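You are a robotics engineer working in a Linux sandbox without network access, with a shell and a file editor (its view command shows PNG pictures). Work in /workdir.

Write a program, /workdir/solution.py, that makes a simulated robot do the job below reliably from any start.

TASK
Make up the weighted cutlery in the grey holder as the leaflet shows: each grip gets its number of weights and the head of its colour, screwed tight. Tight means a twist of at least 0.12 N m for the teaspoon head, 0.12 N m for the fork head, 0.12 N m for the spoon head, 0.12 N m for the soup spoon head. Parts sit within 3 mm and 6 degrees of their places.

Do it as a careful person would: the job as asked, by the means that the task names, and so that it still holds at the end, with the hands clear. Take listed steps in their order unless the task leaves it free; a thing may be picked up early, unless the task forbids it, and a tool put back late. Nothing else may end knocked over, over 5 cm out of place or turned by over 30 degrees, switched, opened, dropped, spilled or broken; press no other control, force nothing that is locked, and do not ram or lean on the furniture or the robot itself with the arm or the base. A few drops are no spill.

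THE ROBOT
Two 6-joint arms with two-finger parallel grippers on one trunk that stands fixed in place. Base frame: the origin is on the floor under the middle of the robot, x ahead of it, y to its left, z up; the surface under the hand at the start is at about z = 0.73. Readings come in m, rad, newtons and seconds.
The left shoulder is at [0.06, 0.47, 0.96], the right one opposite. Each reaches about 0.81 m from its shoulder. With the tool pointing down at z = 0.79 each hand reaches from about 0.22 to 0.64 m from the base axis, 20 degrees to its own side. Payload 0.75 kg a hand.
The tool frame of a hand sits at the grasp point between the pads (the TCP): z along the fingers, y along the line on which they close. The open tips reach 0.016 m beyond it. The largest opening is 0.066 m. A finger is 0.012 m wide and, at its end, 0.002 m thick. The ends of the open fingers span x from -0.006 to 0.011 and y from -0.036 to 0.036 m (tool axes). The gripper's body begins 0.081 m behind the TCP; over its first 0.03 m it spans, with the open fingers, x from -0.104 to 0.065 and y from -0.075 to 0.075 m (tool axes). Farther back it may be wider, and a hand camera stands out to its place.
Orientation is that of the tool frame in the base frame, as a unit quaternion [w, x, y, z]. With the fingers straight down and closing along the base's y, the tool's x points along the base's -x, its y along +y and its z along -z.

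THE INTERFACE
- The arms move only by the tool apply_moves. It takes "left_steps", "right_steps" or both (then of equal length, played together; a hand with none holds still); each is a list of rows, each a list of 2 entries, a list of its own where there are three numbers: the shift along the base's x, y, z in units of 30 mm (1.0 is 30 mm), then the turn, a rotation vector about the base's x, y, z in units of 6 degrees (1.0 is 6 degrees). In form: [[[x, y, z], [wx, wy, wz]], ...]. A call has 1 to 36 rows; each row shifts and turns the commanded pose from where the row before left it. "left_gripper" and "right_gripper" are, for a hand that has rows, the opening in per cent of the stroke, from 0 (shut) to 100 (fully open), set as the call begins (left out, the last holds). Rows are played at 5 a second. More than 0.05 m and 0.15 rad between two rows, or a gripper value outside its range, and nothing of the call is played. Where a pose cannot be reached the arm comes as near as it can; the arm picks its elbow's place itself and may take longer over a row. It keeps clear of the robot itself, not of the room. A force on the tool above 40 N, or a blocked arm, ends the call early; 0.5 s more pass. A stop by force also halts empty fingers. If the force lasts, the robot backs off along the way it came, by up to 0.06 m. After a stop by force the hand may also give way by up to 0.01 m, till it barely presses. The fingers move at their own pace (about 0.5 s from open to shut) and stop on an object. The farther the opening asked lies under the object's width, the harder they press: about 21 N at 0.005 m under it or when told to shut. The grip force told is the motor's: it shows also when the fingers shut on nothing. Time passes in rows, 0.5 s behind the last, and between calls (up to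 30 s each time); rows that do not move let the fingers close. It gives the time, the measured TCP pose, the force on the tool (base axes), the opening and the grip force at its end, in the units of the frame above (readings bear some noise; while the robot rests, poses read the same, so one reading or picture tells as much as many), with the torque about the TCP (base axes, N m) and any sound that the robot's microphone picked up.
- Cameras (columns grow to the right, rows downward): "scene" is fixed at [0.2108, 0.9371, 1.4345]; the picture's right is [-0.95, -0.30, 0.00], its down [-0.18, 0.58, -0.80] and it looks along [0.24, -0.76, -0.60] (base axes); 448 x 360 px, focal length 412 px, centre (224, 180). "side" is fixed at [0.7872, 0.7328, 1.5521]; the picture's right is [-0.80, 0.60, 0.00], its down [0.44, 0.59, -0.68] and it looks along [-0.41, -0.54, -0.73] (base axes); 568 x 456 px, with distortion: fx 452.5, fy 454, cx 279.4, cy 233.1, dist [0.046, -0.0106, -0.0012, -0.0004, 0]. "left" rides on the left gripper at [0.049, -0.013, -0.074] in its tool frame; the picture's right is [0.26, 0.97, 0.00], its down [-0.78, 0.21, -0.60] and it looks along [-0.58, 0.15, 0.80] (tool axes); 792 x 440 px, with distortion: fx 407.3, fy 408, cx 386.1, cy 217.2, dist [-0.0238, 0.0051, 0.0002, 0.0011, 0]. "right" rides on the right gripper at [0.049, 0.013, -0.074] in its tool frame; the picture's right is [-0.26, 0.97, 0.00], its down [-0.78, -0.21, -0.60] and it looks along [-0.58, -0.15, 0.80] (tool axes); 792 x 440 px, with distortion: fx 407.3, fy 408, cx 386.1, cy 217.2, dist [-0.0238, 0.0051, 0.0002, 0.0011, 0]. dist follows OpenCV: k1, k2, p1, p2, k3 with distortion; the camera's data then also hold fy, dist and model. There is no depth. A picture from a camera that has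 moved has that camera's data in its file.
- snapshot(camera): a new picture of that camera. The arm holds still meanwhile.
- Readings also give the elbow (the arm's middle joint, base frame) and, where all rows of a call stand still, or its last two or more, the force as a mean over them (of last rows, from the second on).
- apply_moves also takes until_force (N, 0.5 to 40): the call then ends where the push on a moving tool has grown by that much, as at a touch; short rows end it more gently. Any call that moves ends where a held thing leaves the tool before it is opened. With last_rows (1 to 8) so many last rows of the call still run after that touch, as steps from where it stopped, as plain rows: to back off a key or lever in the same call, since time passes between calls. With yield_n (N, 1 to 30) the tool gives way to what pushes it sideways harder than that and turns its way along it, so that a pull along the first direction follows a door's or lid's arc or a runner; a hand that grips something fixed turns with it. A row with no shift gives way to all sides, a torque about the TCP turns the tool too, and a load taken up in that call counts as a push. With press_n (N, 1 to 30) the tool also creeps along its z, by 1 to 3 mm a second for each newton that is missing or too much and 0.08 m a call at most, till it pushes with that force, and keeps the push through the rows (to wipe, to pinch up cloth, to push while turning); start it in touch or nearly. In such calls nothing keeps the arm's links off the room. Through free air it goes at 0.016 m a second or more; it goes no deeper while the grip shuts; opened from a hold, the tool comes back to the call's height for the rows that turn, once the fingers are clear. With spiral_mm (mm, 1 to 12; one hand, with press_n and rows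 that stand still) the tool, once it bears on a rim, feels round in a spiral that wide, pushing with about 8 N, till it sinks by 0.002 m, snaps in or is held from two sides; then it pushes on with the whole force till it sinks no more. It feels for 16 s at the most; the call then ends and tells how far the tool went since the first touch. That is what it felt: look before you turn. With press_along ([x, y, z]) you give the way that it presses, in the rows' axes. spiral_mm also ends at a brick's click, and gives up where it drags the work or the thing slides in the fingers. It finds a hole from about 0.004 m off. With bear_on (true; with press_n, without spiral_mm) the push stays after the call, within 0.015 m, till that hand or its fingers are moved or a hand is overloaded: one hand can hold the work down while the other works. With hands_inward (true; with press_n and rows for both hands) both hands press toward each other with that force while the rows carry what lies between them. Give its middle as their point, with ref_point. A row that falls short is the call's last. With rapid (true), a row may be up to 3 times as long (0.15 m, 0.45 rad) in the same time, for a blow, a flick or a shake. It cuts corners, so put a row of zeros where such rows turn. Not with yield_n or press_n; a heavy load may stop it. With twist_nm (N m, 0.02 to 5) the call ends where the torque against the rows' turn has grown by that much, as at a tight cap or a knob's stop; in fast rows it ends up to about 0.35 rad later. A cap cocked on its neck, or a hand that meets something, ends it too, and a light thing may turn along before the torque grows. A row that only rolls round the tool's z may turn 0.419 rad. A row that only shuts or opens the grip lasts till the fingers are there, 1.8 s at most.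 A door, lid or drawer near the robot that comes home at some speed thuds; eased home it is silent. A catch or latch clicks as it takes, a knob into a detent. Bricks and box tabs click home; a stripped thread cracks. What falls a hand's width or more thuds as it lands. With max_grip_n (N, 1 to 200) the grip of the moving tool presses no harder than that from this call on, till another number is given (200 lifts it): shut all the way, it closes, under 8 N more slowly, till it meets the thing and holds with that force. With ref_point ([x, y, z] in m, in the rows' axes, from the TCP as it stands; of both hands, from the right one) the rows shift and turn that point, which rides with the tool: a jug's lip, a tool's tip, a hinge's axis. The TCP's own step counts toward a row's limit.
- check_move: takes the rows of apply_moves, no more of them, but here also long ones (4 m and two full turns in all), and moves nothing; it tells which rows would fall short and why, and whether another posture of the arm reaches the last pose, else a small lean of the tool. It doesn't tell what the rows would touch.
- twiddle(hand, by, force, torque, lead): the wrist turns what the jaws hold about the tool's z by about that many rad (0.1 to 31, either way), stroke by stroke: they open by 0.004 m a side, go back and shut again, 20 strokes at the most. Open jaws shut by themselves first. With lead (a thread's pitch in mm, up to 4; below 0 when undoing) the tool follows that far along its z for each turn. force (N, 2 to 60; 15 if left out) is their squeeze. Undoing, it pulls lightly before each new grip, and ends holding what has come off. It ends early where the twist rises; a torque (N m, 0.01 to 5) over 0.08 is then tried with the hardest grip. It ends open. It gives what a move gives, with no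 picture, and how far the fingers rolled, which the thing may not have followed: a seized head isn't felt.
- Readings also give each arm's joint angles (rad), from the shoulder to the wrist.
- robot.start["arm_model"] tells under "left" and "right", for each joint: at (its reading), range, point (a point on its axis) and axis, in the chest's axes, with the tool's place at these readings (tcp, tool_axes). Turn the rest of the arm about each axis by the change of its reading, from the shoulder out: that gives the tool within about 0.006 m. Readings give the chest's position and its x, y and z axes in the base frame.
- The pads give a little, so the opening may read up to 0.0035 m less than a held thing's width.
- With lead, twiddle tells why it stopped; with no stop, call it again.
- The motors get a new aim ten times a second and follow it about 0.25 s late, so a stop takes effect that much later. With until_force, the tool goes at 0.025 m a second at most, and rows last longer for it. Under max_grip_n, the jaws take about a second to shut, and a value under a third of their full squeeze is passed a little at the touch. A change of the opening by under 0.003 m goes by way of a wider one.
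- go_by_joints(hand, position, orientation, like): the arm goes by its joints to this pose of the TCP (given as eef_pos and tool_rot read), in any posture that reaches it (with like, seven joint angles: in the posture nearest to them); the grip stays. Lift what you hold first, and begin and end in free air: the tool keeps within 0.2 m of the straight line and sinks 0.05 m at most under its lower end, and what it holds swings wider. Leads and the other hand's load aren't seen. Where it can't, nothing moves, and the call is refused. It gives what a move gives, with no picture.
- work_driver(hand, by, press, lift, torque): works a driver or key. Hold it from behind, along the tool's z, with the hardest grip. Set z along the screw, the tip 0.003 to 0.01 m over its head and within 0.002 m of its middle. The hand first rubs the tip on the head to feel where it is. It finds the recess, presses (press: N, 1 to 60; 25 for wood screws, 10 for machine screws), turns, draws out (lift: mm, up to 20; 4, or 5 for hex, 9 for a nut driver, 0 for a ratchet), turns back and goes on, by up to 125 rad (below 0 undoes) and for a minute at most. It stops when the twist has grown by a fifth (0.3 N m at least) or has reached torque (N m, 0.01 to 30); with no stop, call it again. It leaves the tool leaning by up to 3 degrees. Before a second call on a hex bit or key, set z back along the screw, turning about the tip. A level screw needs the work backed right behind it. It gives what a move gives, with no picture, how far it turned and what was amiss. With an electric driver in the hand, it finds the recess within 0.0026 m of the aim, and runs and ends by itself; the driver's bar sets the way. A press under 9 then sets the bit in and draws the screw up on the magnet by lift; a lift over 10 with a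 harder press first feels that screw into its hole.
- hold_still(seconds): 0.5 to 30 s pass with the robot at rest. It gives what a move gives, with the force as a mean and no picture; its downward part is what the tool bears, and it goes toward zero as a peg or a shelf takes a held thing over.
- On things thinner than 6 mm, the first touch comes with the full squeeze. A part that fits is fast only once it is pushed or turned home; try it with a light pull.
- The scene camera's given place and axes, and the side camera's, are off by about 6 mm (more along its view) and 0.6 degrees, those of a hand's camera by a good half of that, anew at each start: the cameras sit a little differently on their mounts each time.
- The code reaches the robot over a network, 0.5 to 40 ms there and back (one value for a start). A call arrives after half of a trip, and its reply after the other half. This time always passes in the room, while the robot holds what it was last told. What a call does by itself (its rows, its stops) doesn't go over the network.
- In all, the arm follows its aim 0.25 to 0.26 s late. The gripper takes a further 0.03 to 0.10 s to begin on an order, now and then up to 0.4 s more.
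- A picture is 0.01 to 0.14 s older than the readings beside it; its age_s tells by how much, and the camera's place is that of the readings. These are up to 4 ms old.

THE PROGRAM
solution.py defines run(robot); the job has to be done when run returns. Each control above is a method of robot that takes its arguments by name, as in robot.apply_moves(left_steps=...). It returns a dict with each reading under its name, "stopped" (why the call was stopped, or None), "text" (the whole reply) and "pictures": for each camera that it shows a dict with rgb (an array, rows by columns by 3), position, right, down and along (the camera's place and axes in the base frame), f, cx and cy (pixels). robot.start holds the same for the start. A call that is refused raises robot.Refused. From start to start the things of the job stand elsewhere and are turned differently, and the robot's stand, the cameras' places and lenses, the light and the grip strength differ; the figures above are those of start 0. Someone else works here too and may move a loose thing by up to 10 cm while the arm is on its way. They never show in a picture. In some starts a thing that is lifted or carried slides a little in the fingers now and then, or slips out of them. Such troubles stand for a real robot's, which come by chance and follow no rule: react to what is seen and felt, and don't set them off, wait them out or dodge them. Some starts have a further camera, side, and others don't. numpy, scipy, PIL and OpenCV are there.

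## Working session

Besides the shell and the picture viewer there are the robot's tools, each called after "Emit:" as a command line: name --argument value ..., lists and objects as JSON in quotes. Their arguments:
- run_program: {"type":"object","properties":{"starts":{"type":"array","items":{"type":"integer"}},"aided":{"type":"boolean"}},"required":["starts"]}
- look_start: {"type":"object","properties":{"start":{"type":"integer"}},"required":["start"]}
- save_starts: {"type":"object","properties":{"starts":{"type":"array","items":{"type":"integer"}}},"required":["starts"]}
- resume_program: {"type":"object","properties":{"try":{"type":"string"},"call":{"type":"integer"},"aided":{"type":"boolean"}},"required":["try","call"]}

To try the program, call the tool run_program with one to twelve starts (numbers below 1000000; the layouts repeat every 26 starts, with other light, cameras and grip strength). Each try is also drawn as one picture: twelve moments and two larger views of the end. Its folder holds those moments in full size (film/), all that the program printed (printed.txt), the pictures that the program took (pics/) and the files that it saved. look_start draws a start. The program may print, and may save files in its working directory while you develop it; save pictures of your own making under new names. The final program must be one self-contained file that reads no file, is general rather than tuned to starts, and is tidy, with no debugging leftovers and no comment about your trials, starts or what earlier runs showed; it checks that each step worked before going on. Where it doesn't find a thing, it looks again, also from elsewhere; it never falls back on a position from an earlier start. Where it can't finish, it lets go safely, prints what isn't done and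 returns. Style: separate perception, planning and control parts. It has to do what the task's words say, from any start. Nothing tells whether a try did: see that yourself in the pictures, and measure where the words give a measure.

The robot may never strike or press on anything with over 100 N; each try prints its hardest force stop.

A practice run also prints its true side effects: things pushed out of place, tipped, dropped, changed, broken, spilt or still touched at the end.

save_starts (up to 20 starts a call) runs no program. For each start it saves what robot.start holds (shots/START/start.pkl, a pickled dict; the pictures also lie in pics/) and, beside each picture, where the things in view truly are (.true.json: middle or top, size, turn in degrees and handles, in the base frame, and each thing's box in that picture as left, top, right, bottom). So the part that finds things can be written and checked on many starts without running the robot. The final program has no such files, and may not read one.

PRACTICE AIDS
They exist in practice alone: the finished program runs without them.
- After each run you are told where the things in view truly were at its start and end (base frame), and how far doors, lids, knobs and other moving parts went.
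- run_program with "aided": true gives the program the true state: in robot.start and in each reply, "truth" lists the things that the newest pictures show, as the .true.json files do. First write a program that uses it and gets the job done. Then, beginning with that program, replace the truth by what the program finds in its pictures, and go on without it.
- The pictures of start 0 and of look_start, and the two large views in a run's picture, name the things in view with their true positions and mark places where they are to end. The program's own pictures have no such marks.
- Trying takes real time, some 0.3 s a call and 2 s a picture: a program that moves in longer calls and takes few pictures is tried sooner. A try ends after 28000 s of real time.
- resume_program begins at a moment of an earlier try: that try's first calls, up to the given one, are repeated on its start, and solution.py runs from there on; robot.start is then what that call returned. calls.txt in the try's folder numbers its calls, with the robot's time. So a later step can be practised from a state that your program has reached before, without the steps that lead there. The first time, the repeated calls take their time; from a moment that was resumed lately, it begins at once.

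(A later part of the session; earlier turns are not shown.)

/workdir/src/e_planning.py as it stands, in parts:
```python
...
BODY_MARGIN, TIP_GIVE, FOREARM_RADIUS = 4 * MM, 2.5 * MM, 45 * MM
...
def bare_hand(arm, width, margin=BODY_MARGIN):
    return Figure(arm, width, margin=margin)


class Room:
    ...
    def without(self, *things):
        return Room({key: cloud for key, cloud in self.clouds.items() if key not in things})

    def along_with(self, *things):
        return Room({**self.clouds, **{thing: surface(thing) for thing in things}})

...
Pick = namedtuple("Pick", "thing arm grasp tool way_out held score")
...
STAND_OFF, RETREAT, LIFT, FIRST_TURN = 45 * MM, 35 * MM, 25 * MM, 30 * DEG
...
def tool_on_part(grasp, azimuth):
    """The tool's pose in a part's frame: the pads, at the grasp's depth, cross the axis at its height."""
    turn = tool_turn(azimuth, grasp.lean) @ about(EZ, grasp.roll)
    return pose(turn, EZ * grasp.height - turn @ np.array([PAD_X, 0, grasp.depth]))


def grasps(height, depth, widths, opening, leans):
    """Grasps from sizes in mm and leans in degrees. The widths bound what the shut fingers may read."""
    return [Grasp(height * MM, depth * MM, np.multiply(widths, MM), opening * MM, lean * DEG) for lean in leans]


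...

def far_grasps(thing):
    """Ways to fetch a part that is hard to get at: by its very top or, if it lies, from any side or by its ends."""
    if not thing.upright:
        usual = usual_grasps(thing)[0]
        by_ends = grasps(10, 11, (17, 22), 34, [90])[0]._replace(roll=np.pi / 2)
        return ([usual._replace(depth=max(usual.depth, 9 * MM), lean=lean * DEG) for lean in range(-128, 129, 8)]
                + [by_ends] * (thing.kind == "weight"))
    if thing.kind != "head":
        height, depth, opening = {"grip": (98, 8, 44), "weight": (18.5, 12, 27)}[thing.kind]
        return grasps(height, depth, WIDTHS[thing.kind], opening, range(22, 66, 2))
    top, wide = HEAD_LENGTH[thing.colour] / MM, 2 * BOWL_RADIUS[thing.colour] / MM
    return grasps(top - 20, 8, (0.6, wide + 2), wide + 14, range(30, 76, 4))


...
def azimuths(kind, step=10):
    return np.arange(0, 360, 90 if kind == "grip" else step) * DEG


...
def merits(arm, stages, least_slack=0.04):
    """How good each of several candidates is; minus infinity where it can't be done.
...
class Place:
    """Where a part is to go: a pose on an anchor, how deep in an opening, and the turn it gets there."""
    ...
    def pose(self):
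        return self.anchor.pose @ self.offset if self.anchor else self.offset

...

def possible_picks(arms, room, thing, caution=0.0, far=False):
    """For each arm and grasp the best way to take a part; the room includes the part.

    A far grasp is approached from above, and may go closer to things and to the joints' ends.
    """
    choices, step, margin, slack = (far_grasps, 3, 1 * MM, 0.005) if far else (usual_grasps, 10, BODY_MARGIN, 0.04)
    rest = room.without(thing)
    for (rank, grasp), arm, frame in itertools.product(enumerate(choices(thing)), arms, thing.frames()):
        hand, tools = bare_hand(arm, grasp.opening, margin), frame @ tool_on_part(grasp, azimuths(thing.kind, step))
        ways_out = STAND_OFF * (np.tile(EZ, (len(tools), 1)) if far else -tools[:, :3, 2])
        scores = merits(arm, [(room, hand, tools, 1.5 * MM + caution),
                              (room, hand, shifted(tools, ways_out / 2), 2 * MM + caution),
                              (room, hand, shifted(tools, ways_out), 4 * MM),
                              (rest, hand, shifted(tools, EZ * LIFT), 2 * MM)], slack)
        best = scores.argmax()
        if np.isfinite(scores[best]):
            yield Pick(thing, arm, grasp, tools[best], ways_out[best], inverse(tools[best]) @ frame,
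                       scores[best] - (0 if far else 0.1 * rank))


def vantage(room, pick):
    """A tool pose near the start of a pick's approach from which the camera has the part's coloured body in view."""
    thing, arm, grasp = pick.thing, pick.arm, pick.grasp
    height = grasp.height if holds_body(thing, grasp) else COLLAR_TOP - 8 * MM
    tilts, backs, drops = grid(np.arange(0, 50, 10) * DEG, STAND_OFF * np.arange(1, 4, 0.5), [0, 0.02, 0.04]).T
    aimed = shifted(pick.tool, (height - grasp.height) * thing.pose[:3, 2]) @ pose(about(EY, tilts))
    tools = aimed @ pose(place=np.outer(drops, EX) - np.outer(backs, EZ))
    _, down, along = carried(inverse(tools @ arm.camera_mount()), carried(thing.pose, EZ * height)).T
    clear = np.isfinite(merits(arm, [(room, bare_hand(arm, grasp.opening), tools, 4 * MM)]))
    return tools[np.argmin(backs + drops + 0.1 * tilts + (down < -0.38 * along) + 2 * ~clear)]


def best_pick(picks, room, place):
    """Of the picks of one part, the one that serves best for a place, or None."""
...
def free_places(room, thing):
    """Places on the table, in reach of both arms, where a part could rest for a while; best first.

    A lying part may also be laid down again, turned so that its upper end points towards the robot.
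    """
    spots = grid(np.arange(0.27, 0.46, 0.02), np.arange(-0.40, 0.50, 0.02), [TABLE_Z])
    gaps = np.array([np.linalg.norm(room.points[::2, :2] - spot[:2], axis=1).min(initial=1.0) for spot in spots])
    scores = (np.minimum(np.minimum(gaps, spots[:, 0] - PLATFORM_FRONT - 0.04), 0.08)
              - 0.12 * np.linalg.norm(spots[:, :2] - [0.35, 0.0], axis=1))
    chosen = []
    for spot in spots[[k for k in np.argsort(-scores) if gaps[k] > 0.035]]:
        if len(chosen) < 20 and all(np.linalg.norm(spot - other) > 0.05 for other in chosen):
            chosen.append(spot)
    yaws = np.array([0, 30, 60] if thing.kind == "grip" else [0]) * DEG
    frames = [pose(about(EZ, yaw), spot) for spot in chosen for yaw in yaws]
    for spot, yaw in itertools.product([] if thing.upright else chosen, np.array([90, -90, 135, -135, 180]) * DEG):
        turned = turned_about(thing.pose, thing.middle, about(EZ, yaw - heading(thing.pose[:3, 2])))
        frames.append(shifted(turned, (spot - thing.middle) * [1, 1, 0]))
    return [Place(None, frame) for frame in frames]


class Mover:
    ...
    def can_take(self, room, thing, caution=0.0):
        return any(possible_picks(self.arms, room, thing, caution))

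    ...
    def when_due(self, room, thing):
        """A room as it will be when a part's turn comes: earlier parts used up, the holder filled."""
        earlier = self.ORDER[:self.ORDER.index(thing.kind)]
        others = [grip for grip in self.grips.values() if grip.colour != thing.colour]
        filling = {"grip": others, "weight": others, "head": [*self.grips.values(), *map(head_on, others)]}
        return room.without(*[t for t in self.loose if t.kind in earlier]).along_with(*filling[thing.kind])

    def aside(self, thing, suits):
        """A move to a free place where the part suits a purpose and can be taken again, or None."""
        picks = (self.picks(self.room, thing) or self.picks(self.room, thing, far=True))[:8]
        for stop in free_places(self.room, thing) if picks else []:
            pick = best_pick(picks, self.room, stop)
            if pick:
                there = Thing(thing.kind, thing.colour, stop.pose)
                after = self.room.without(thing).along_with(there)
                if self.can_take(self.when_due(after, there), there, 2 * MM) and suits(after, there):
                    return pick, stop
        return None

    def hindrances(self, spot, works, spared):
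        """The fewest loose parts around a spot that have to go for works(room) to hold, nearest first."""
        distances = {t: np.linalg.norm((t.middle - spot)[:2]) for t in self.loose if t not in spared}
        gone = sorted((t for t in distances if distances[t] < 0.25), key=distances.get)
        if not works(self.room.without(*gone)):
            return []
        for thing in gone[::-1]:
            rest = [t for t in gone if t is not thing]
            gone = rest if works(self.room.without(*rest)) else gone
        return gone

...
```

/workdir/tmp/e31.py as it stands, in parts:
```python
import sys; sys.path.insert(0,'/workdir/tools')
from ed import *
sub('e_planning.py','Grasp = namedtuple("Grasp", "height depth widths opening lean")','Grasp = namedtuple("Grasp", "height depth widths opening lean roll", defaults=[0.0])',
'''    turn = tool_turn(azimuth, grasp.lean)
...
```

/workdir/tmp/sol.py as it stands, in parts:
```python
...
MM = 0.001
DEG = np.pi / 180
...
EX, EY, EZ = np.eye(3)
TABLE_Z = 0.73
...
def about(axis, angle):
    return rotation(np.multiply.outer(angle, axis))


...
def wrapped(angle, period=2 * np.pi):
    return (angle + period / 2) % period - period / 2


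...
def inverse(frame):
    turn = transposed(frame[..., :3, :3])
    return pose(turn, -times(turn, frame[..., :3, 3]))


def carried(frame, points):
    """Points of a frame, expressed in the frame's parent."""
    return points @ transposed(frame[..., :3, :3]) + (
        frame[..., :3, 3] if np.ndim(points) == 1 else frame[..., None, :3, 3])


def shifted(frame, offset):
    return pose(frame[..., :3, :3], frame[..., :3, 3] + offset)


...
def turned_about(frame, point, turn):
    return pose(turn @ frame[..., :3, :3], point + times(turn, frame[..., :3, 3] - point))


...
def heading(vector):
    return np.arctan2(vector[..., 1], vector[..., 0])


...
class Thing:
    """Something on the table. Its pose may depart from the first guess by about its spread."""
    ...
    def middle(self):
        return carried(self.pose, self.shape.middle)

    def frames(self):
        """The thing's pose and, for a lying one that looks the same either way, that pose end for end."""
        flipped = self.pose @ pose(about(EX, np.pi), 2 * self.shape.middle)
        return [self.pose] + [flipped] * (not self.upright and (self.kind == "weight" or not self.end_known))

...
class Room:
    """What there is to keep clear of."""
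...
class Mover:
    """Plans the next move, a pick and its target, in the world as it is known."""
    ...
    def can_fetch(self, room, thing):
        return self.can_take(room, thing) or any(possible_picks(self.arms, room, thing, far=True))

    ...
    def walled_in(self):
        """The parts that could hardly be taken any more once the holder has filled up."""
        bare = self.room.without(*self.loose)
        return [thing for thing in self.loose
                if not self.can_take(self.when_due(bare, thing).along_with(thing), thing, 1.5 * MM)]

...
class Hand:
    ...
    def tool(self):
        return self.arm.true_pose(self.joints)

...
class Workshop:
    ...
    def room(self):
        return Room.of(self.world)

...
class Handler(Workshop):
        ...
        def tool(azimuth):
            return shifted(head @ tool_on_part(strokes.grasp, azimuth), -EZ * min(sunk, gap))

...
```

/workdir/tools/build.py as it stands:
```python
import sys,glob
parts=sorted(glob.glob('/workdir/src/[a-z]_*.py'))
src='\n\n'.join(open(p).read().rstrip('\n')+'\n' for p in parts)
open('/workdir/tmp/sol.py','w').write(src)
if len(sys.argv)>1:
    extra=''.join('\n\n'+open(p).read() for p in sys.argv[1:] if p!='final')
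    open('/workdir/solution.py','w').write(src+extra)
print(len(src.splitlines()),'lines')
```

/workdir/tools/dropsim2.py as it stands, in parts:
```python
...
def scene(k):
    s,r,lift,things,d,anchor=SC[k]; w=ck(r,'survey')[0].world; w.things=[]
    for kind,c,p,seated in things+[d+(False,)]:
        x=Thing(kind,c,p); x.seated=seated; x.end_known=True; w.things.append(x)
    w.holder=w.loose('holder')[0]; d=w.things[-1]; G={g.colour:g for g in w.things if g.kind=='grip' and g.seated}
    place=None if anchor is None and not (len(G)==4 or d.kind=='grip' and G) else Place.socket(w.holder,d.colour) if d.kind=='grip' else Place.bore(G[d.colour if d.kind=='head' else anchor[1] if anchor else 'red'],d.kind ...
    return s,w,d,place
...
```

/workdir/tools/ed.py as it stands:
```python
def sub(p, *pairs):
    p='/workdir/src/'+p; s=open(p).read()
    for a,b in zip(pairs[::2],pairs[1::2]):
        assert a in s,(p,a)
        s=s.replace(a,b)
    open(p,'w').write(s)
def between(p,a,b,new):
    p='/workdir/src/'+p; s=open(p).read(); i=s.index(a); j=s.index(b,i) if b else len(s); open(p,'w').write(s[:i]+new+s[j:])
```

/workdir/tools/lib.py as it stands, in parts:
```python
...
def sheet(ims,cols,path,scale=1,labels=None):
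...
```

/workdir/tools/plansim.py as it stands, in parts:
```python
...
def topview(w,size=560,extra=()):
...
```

```bash
cd /workdir && cat > tmp/e32.py <<'E'
import sys; sys.path.insert(0,'/workdir/tools')
from ed import *
between('e_planning.py','def far_grasps(thing):','    if thing.kind != "head":','''def lying_grasps(thing):
    """Ways to fetch a part that lies badly: anywhere along it, from any side, and askew if need be."""
    spots = {"grip": [(75, 28), (33, 28), (96, 28), (12, 28)], "weight": [(10, 18)], "head": [(22, 27), (45, 6)]}
    rolls = [0, 20, -20, 35, -35] + [90, 70, -70, 55, -55] * (thing.kind == "weight")
    return [grasp._replace(roll=roll * DEG)
            for roll, (height, width) in itertools.product(rolls, spots[thing.kind])
            for grasp in grasps(height, 11, (width / 5, 1.5 * width + 3), width + 17 + 14 * askew(roll * DEG),
                                [*range(-130, -35, 10), *range(40, 135, 10)])]


def askew(roll):
    return abs(np.sin(2 * roll))


def far_grasps(thing):
    """Ways to fetch a standing part that is hard to get at: by its very top."""
''')
between('e_planning.py','def possible_picks(','def vantage(','''def squared(frame, grasp, tool):
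    """The pose that a part has once the pads have shut on it; if they come askew, they turn it."""
    skew = wrapped(heading(tool[:3, 1]) - heading(frame[:3, 2]), np.pi / 2) if grasp.roll else 0.0
    return turned_about(frame, carried(frame, EZ * grasp.height), about(EZ, skew))


def possible_picks(arms, room, thing, caution=0.0, far=False):
    """For each arm and grasp the best way to take a part; the room includes the part.

    A far grasp is approached from above, and may go closer to things and to the joints' ends.
    """
    choices = usual_grasps if not far else far_grasps if thing.upright else lying_grasps
    step, margin, slack = (3, 1 * MM, 0.005) if far else (10, BODY_MARGIN, 0.04)
    rest = room.without(thing)
    for (rank, grasp), arm, frame in itertools.product(enumerate(choices(thing)), arms, thing.frames()):
        hand, tools = bare_hand(arm, grasp.opening, margin), frame @ tool_on_part(grasp, azimuths(thing.kind, step))
        tools = tools[(np.abs(tools[:, 2, 1]) < 0.6) & (tools[:, 2, 2] < 0)]
        if len(tools) == 0:
            continue
        ways_out = STAND_OFF * (np.tile(EZ, (len(tools), 1)) if far else -tools[:, :3, 2])
        scores = merits(arm, [(room, hand, tools, 1.5 * MM + caution),
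                              (room, hand, shifted(tools, ways_out / 2), 2 * MM + caution),
                              (room, hand, shifted(tools, ways_out), 4 * MM),
                              (rest, hand, shifted(tools, EZ * LIFT), 2 * MM)], slack)
        best = scores.argmax()
        if np.isfinite(scores[best]):
            held = inverse(tools[best]) @ squared(frame, grasp, tools[best])
            yield Pick(thing, arm, grasp, tools[best], ways_out[best], held,
                       scores[best] - (askew(grasp.roll) if far else 0.1 * rank))


''')
sub('e_planning.py','np.array([90, -90, 135, -135, 180]) * DEG):','np.arange(2, 10) * 45 * DEG):',
'''    A lying part may also be laid down again, turned so that its upper end points towards the robot.
''','''    A lying part may also be laid down again, turned another way.
''')
between('e_planning.py','    def aside(self, thing, suits):','    def hindrances(','''    def can_stand_up(self, room, thing):
        standing = pose(about(EZ, heading(thing.pose[:3, 2])), [*thing.middle[:2], TABLE_Z])
        return best_pick(self.picks(room, thing, 1 * MM), room, Place(None, standing)) is not None

    def aside(self, thing, suits):
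        """A move to a free place where the part suits a purpose and can be taken again, or None.

        For a part that can't be stood up as it lies, it will do to lay it down so that it can.
        """
        stands = thing.upright
        for far in (False, True):
            picks = self.picks(self.room, thing, far=far)[:10]
            for stop in free_places(self.room, thing) if picks else []:
                pick = best_pick(picks, self.room, stop)
                if pick:
                    stands |= stop.standing
                    there = Thing(thing.kind, thing.colour, stop.pose)
                    after = self.room.without(thing).along_with(there)
                    if self.can_take(self.when_due(after, there), there, 2 * MM) and (
                            suits(after, there) or not stands and self.can_stand_up(after, there)):
                        return pick, stop
        return None

''')
E
python3 tmp/e32.py && python3 tools/build.py && cp tmp/drop.txt tmp/drop0.txt && timeout 570 ./py tools/dropsim2.py $(grep FAIL tmp/drop0.txt | awk '{print $1}') | cut -c1-100
```

```text
2336 lines
moves 551 scenes 757
11 L0 carry brass weight [0.54 0.09] az 28 wl80>L wl50 t=12
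25 L0 lift green head [ 0.42 -0.1 ] az 8 hr80>L hr55>S hl38 t=3
23 L0 carry green head [ 0.36 -0.12] az -150 hr80>L hr55>S hl38 t=4
41 L1 lift brass weight [ 0.6  -0.15] az 81 FAIL t=12
18 L0 lift blue head [ 0.65 -0.32] az 103 hr80>L hr90>L hl55 t=50
52 L2 lift brass weight [ 0.58 -0.07] az -11 wr120>L t=8
51 L2 lift brass weight [ 0.6  -0.05] az 68 hr42>S wr120>L t=32
70 L2 carry brass weight [ 0.64 -0.23] az -63 wr-90>L wr50 t=8
55 L2 lift brass weight [0.61 0.02] az 62 FAIL t=13
82 L3 lift red head [ 0.51 -0.01] az 75 hl70>S t=6
104 L3 lift green head [ 0.59 -0.09] az 120 hr100>L hl50 t=6
88 L3 carry red grip [0.55 0.12] az 38 gl100>L gl50>S gr10 t=14
111 L4 carry yellow head [ 0.6  -0.03] az -41 FAIL t=7
122 L4 carry brass weight [0.59 0.1 ] az -4 FAIL t=14
123 L4 lift brass weight [0.69 0.1 ] az -77 FAIL t=11
137 L5 lift blue grip [0.6  0.13] az 85 gl-50>S t=6
136 L5 lift blue grip [0.59 0.03] az -72 gl-110>L t=9
139 L5 lift yellow head [0.64 0.03] az -139 FAIL t=6
161 L6 lift brass weight [ 0.53 -0.03] az 133 wl-60>L t=13
183 L6 carry brass weight [ 0.51 -0.06] az 44 FAIL t=17
213 L7 lift green head [ 0.54 -0.19] az -117 hr-50>S hl50 t=6
192 L7 lift brass weight [0.52 0.01] az -1 FAIL t=15
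263 L9 lift red grip [0.25 0.17] az 123 gl-120>L gr60 t=13
241 L8 carry brass weight [0.52 0.03] az -150 FAIL t=16
273 L9 lift yellow head [ 0.74 -0.33] az 82 hr-120>L hl-50 t=9
268 L9 carry brass weight [ 0.53 -0.04] az -140 FAIL t=16
287 L10 carry blue grip [0.62 0.1 ] az 5 FAIL t=10
288 L10 lift blue grip [0.62 0.05] az -12 gl120>L gr70>S gl10 t=10
289 L10 carry red grip [0.67 0.25] az -16 gl100>L gl60>S gl30 t=17
290 L10 carry red grip [0.64 0.24] az -39 gl110>L gl60>S gl30 t=13
312 L11 lift brass weight [ 0.52 -0.05] az 53 wr70>L t=13
315 L11 lift yellow grip [0.6  0.02] az 73 hr42>S gr130>L gr60 t=22
328 L11 carry brass weight [0.57 0.07] az -52 wl-40>S wl30 t=7
314 L11 lift red head [ 0.6  -0.25] az -15 FAIL t=27
373 L12 lift blue head [ 0.55 -0.02] az 72 hr130>L hr60 t=7
327 L11 carry brass weight [ 0.54 -0.04] az -105 FAIL t=20
398 L13 carry green head [ 0.52 -0.01] az 55 FAIL t=10
404 L13 carry yellow head [0.64 0.05] az -132 FAIL t=5
399 L13 lift brass weight [ 0.53 -0.05] az 32 wr100>L wr50 t=11
405 L13 lift yellow head [0.6  0.03] az -136 FAIL t=7
406 L13 lift red head [ 0.73 -0.24] az -107 hr70>S hr50 t=5
407 L13 lift red head [ 0.73 -0.2 ] az 13 FAIL t=6
413 L14 lift green grip [0.54 0.04] az -111 gr60>S gl20 t=6
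417 L14 lift red grip [0.63 0.22] az -131 FAIL t=7
```

```bash
cd /workdir && cat > tmp/t20.py <<'E'
from dropsim2 import *
seeds=[int(a) for a in sys.argv[1:]]
def job(seed):
    s,w,d,place=scene(seed); m=Mover(w); R=m.room
    f=lambda r:int(m.can_fetch(r,d))
    only=lambda *k:Room({a:b for a,b in R.clouds.items() if a is d or any(x(a) for x in k)})
    leaf=lambda a:a=='leaflet'; hold=lambda a:a is w.holder; seat=lambda a:getattr(a,'seated',0); rack=lambda a:getattr(a,'kind','')=='rack'
    none=f(only()); fix=none and f(only(leaf,hold,rack))
    print(f'{seed} none{none} fixed{fix} seated{fix and f(only(leaf,hold,seat,rack))} all{fix and f(R)}',d,flush=True)
    im=topview(w,900); k=900/1.2; c=np.array([(0.68-d.middle[1])*k,(1-d.middle[0])*k-int(.12*k)]).astype(int); im=np.pad(im,((150,150),(150,150),(0,0)))[c[1]+40:c[1]+290,c[0]:c[0]+260].copy()
    cv2.circle(im,(150,110),3,(255,0,255),-1); return im
import multiprocessing as mp
with mp.Pool(2) as p: ims=p.map(job,seeds,1)
sheet(ims,6,'/workdir/tmp/v.png',1,seeds)
E
./py tmp/t20.py 41 55 111 122 123 139 183 192 241 268 287 314 327 398 404 405 407 417 | sort -n
```

```text
41 none1 fixed1 seated0 all0 brass weight
55 none1 fixed0 seated0 all0 brass weight
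111 none1 fixed0 seated0 all0 yellow head
122 none1 fixed1 seated0 all0 brass weight
123 none1 fixed1 seated0 all0 brass weight
139 none1 fixed0 seated0 all0 yellow head
183 none1 fixed1 seated0 all0 brass weight
192 none1 fixed0 seated0 all0 brass weight
241 none1 fixed1 seated0 all0 brass weight
268 none1 fixed1 seated0 all0 brass weight
287 none1 fixed1 seated0 all0 blue grip
314 none1 fixed1 seated1 all1 red head
327 none1 fixed1 seated0 all0 brass weight
398 none1 fixed1 seated0 all0 green head
404 none1 fixed1 seated0 all0 yellow head
405 none1 fixed1 seated0 all0 yellow head
407 none0 fixed0 seated0 all0 red head
417 none0 fixed0 seated0 all0 red grip
```

View /workdir/tmp/v.png

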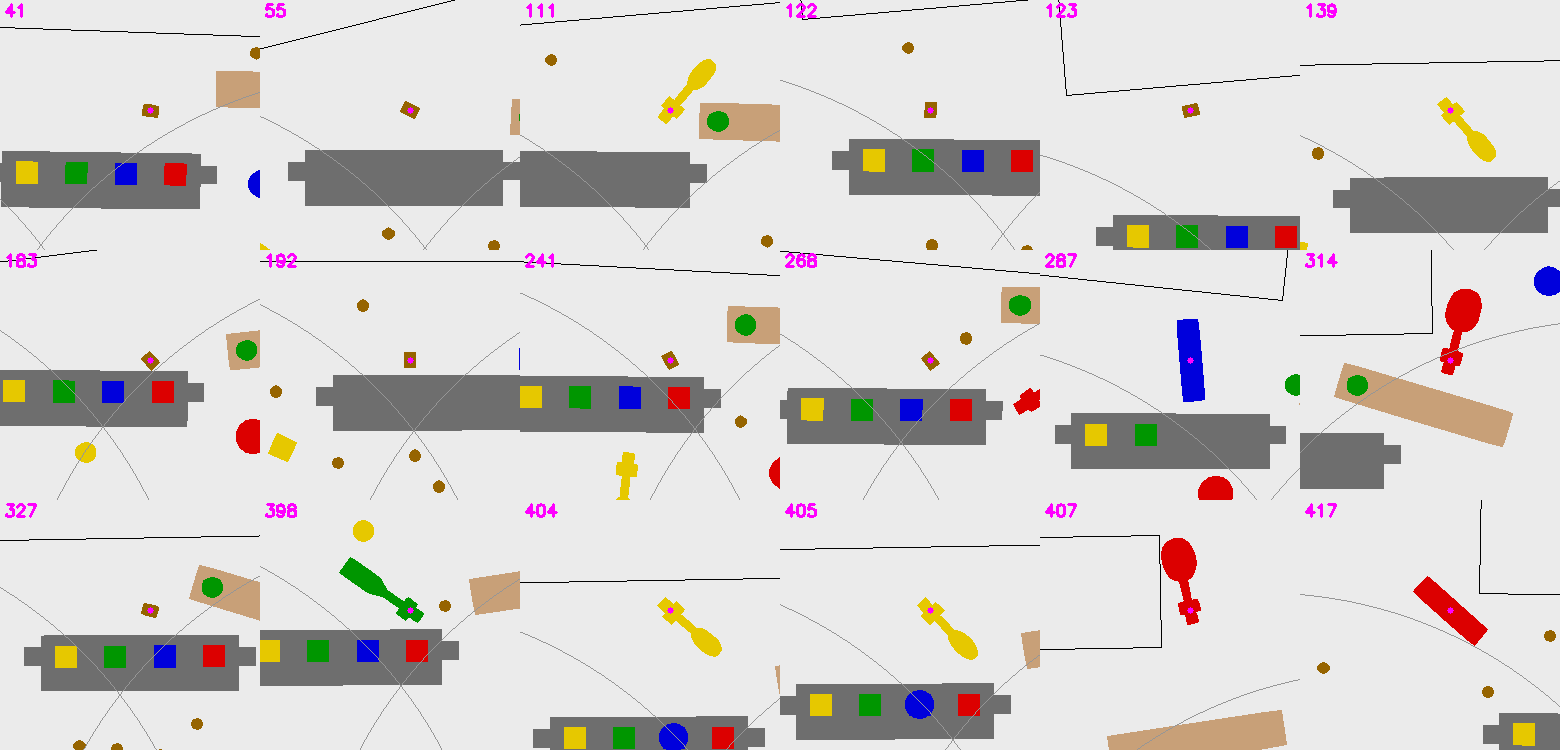

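```bash
cd /workdir && cat > tmp/t22.py <<'E'
from dropsim2 import *
s,w,d,place=scene(314); M=Mover(w); R=M.room
F=M.picks(R,d,far=True); print(len(F)); st=free_places(R,d); rest=R.without(d)
for p in F[:10]:
    n=[np.isfinite(stop.choices(p.arm,rest,d,p.grasp,p.held)[1].max()) for stop in st]
    print(p.arm.hand,p.grasp.height,round(p.grasp.lean/DEG),round(p.grasp.roll/DEG),p.tool[:3,2],sum(n))
print(place, [ (t.kind,t.colour) for t in M.walled_in()])
res=[]
for stop in st:
    p=best_pick(F[:10],R,stop)
    if p:
        there=Thing(d.kind,d.colour,stop.pose); after=R.without(d).along_with(there); res.append(M.can_take(M.when_due(after,there),there,2*MM))
print(res, d.pose)
E
./py tmp/t22.py
```

```text
61
right 0.022 110 0 [ 0.27 -0.   -0.96] 0
right 0.022 120 0 [ 0.42 -0.09 -0.9 ] 0
right 0.022 -110 0 [ 0.26 -0.05 -0.96] 0
right 0.022 -120 0 [ 0.42 -0.09 -0.9 ] 0
right 0.022 -130 0 [ 0.56 -0.13 -0.82] 0
right 0.022 130 0 [ 0.56 -0.13 -0.82] 0
right 0.022 100 0 [ 0.11  0.05 -0.99] 0
right 0.045 110 0 [ 0.32  0.19 -0.93] 0
right 0.022 -100 0 [ 0.11  0.05 -0.99] 0
right 0.022 110 -20 [ 0.28  0.05 -0.96] 0
None [('head', 'red')]
[] [[-0.08  0.26  0.96  0.58]
 [ 0.04  0.97 -0.25 -0.24]
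 [-1.    0.02 -0.08  0.74]
 [ 0.    0.    0.    1.  ]]
```

```bash
cd /workdir && ls && wc -l src/*.py && ls tools && ls runs | tail -20
```

```text
pics
py
runs
shots
solution.py
src
start0
tmp
tools
   153 src/a_common.py
   144 src/b_kinematics.py
   323 src/c_vision.py
   466 src/d_world.py
   573 src/e_planning.py
   183 src/f_control.py
   317 src/g_job.py
   169 src/h_run.py
  2328 total
ba.py
build.py
col.py
dev.py
dims.py
dropsim.py
dropsim2.py
ed.py
exp_head.py
exp_kin.py
fing.py
fing2.py
fitkin.py
lib.py
m1.py
m2.py
off.py
plansim.py
undef.py
019_start4
019_start5
020_start2
021_start11
021_start12
021_start2
021_start20
021_start23
021_start3
021_start4
021_start5
022_start12
023_start0
023_start1
023_start11
023_start2
023_start20
023_start23
023_start3
023_start5
```

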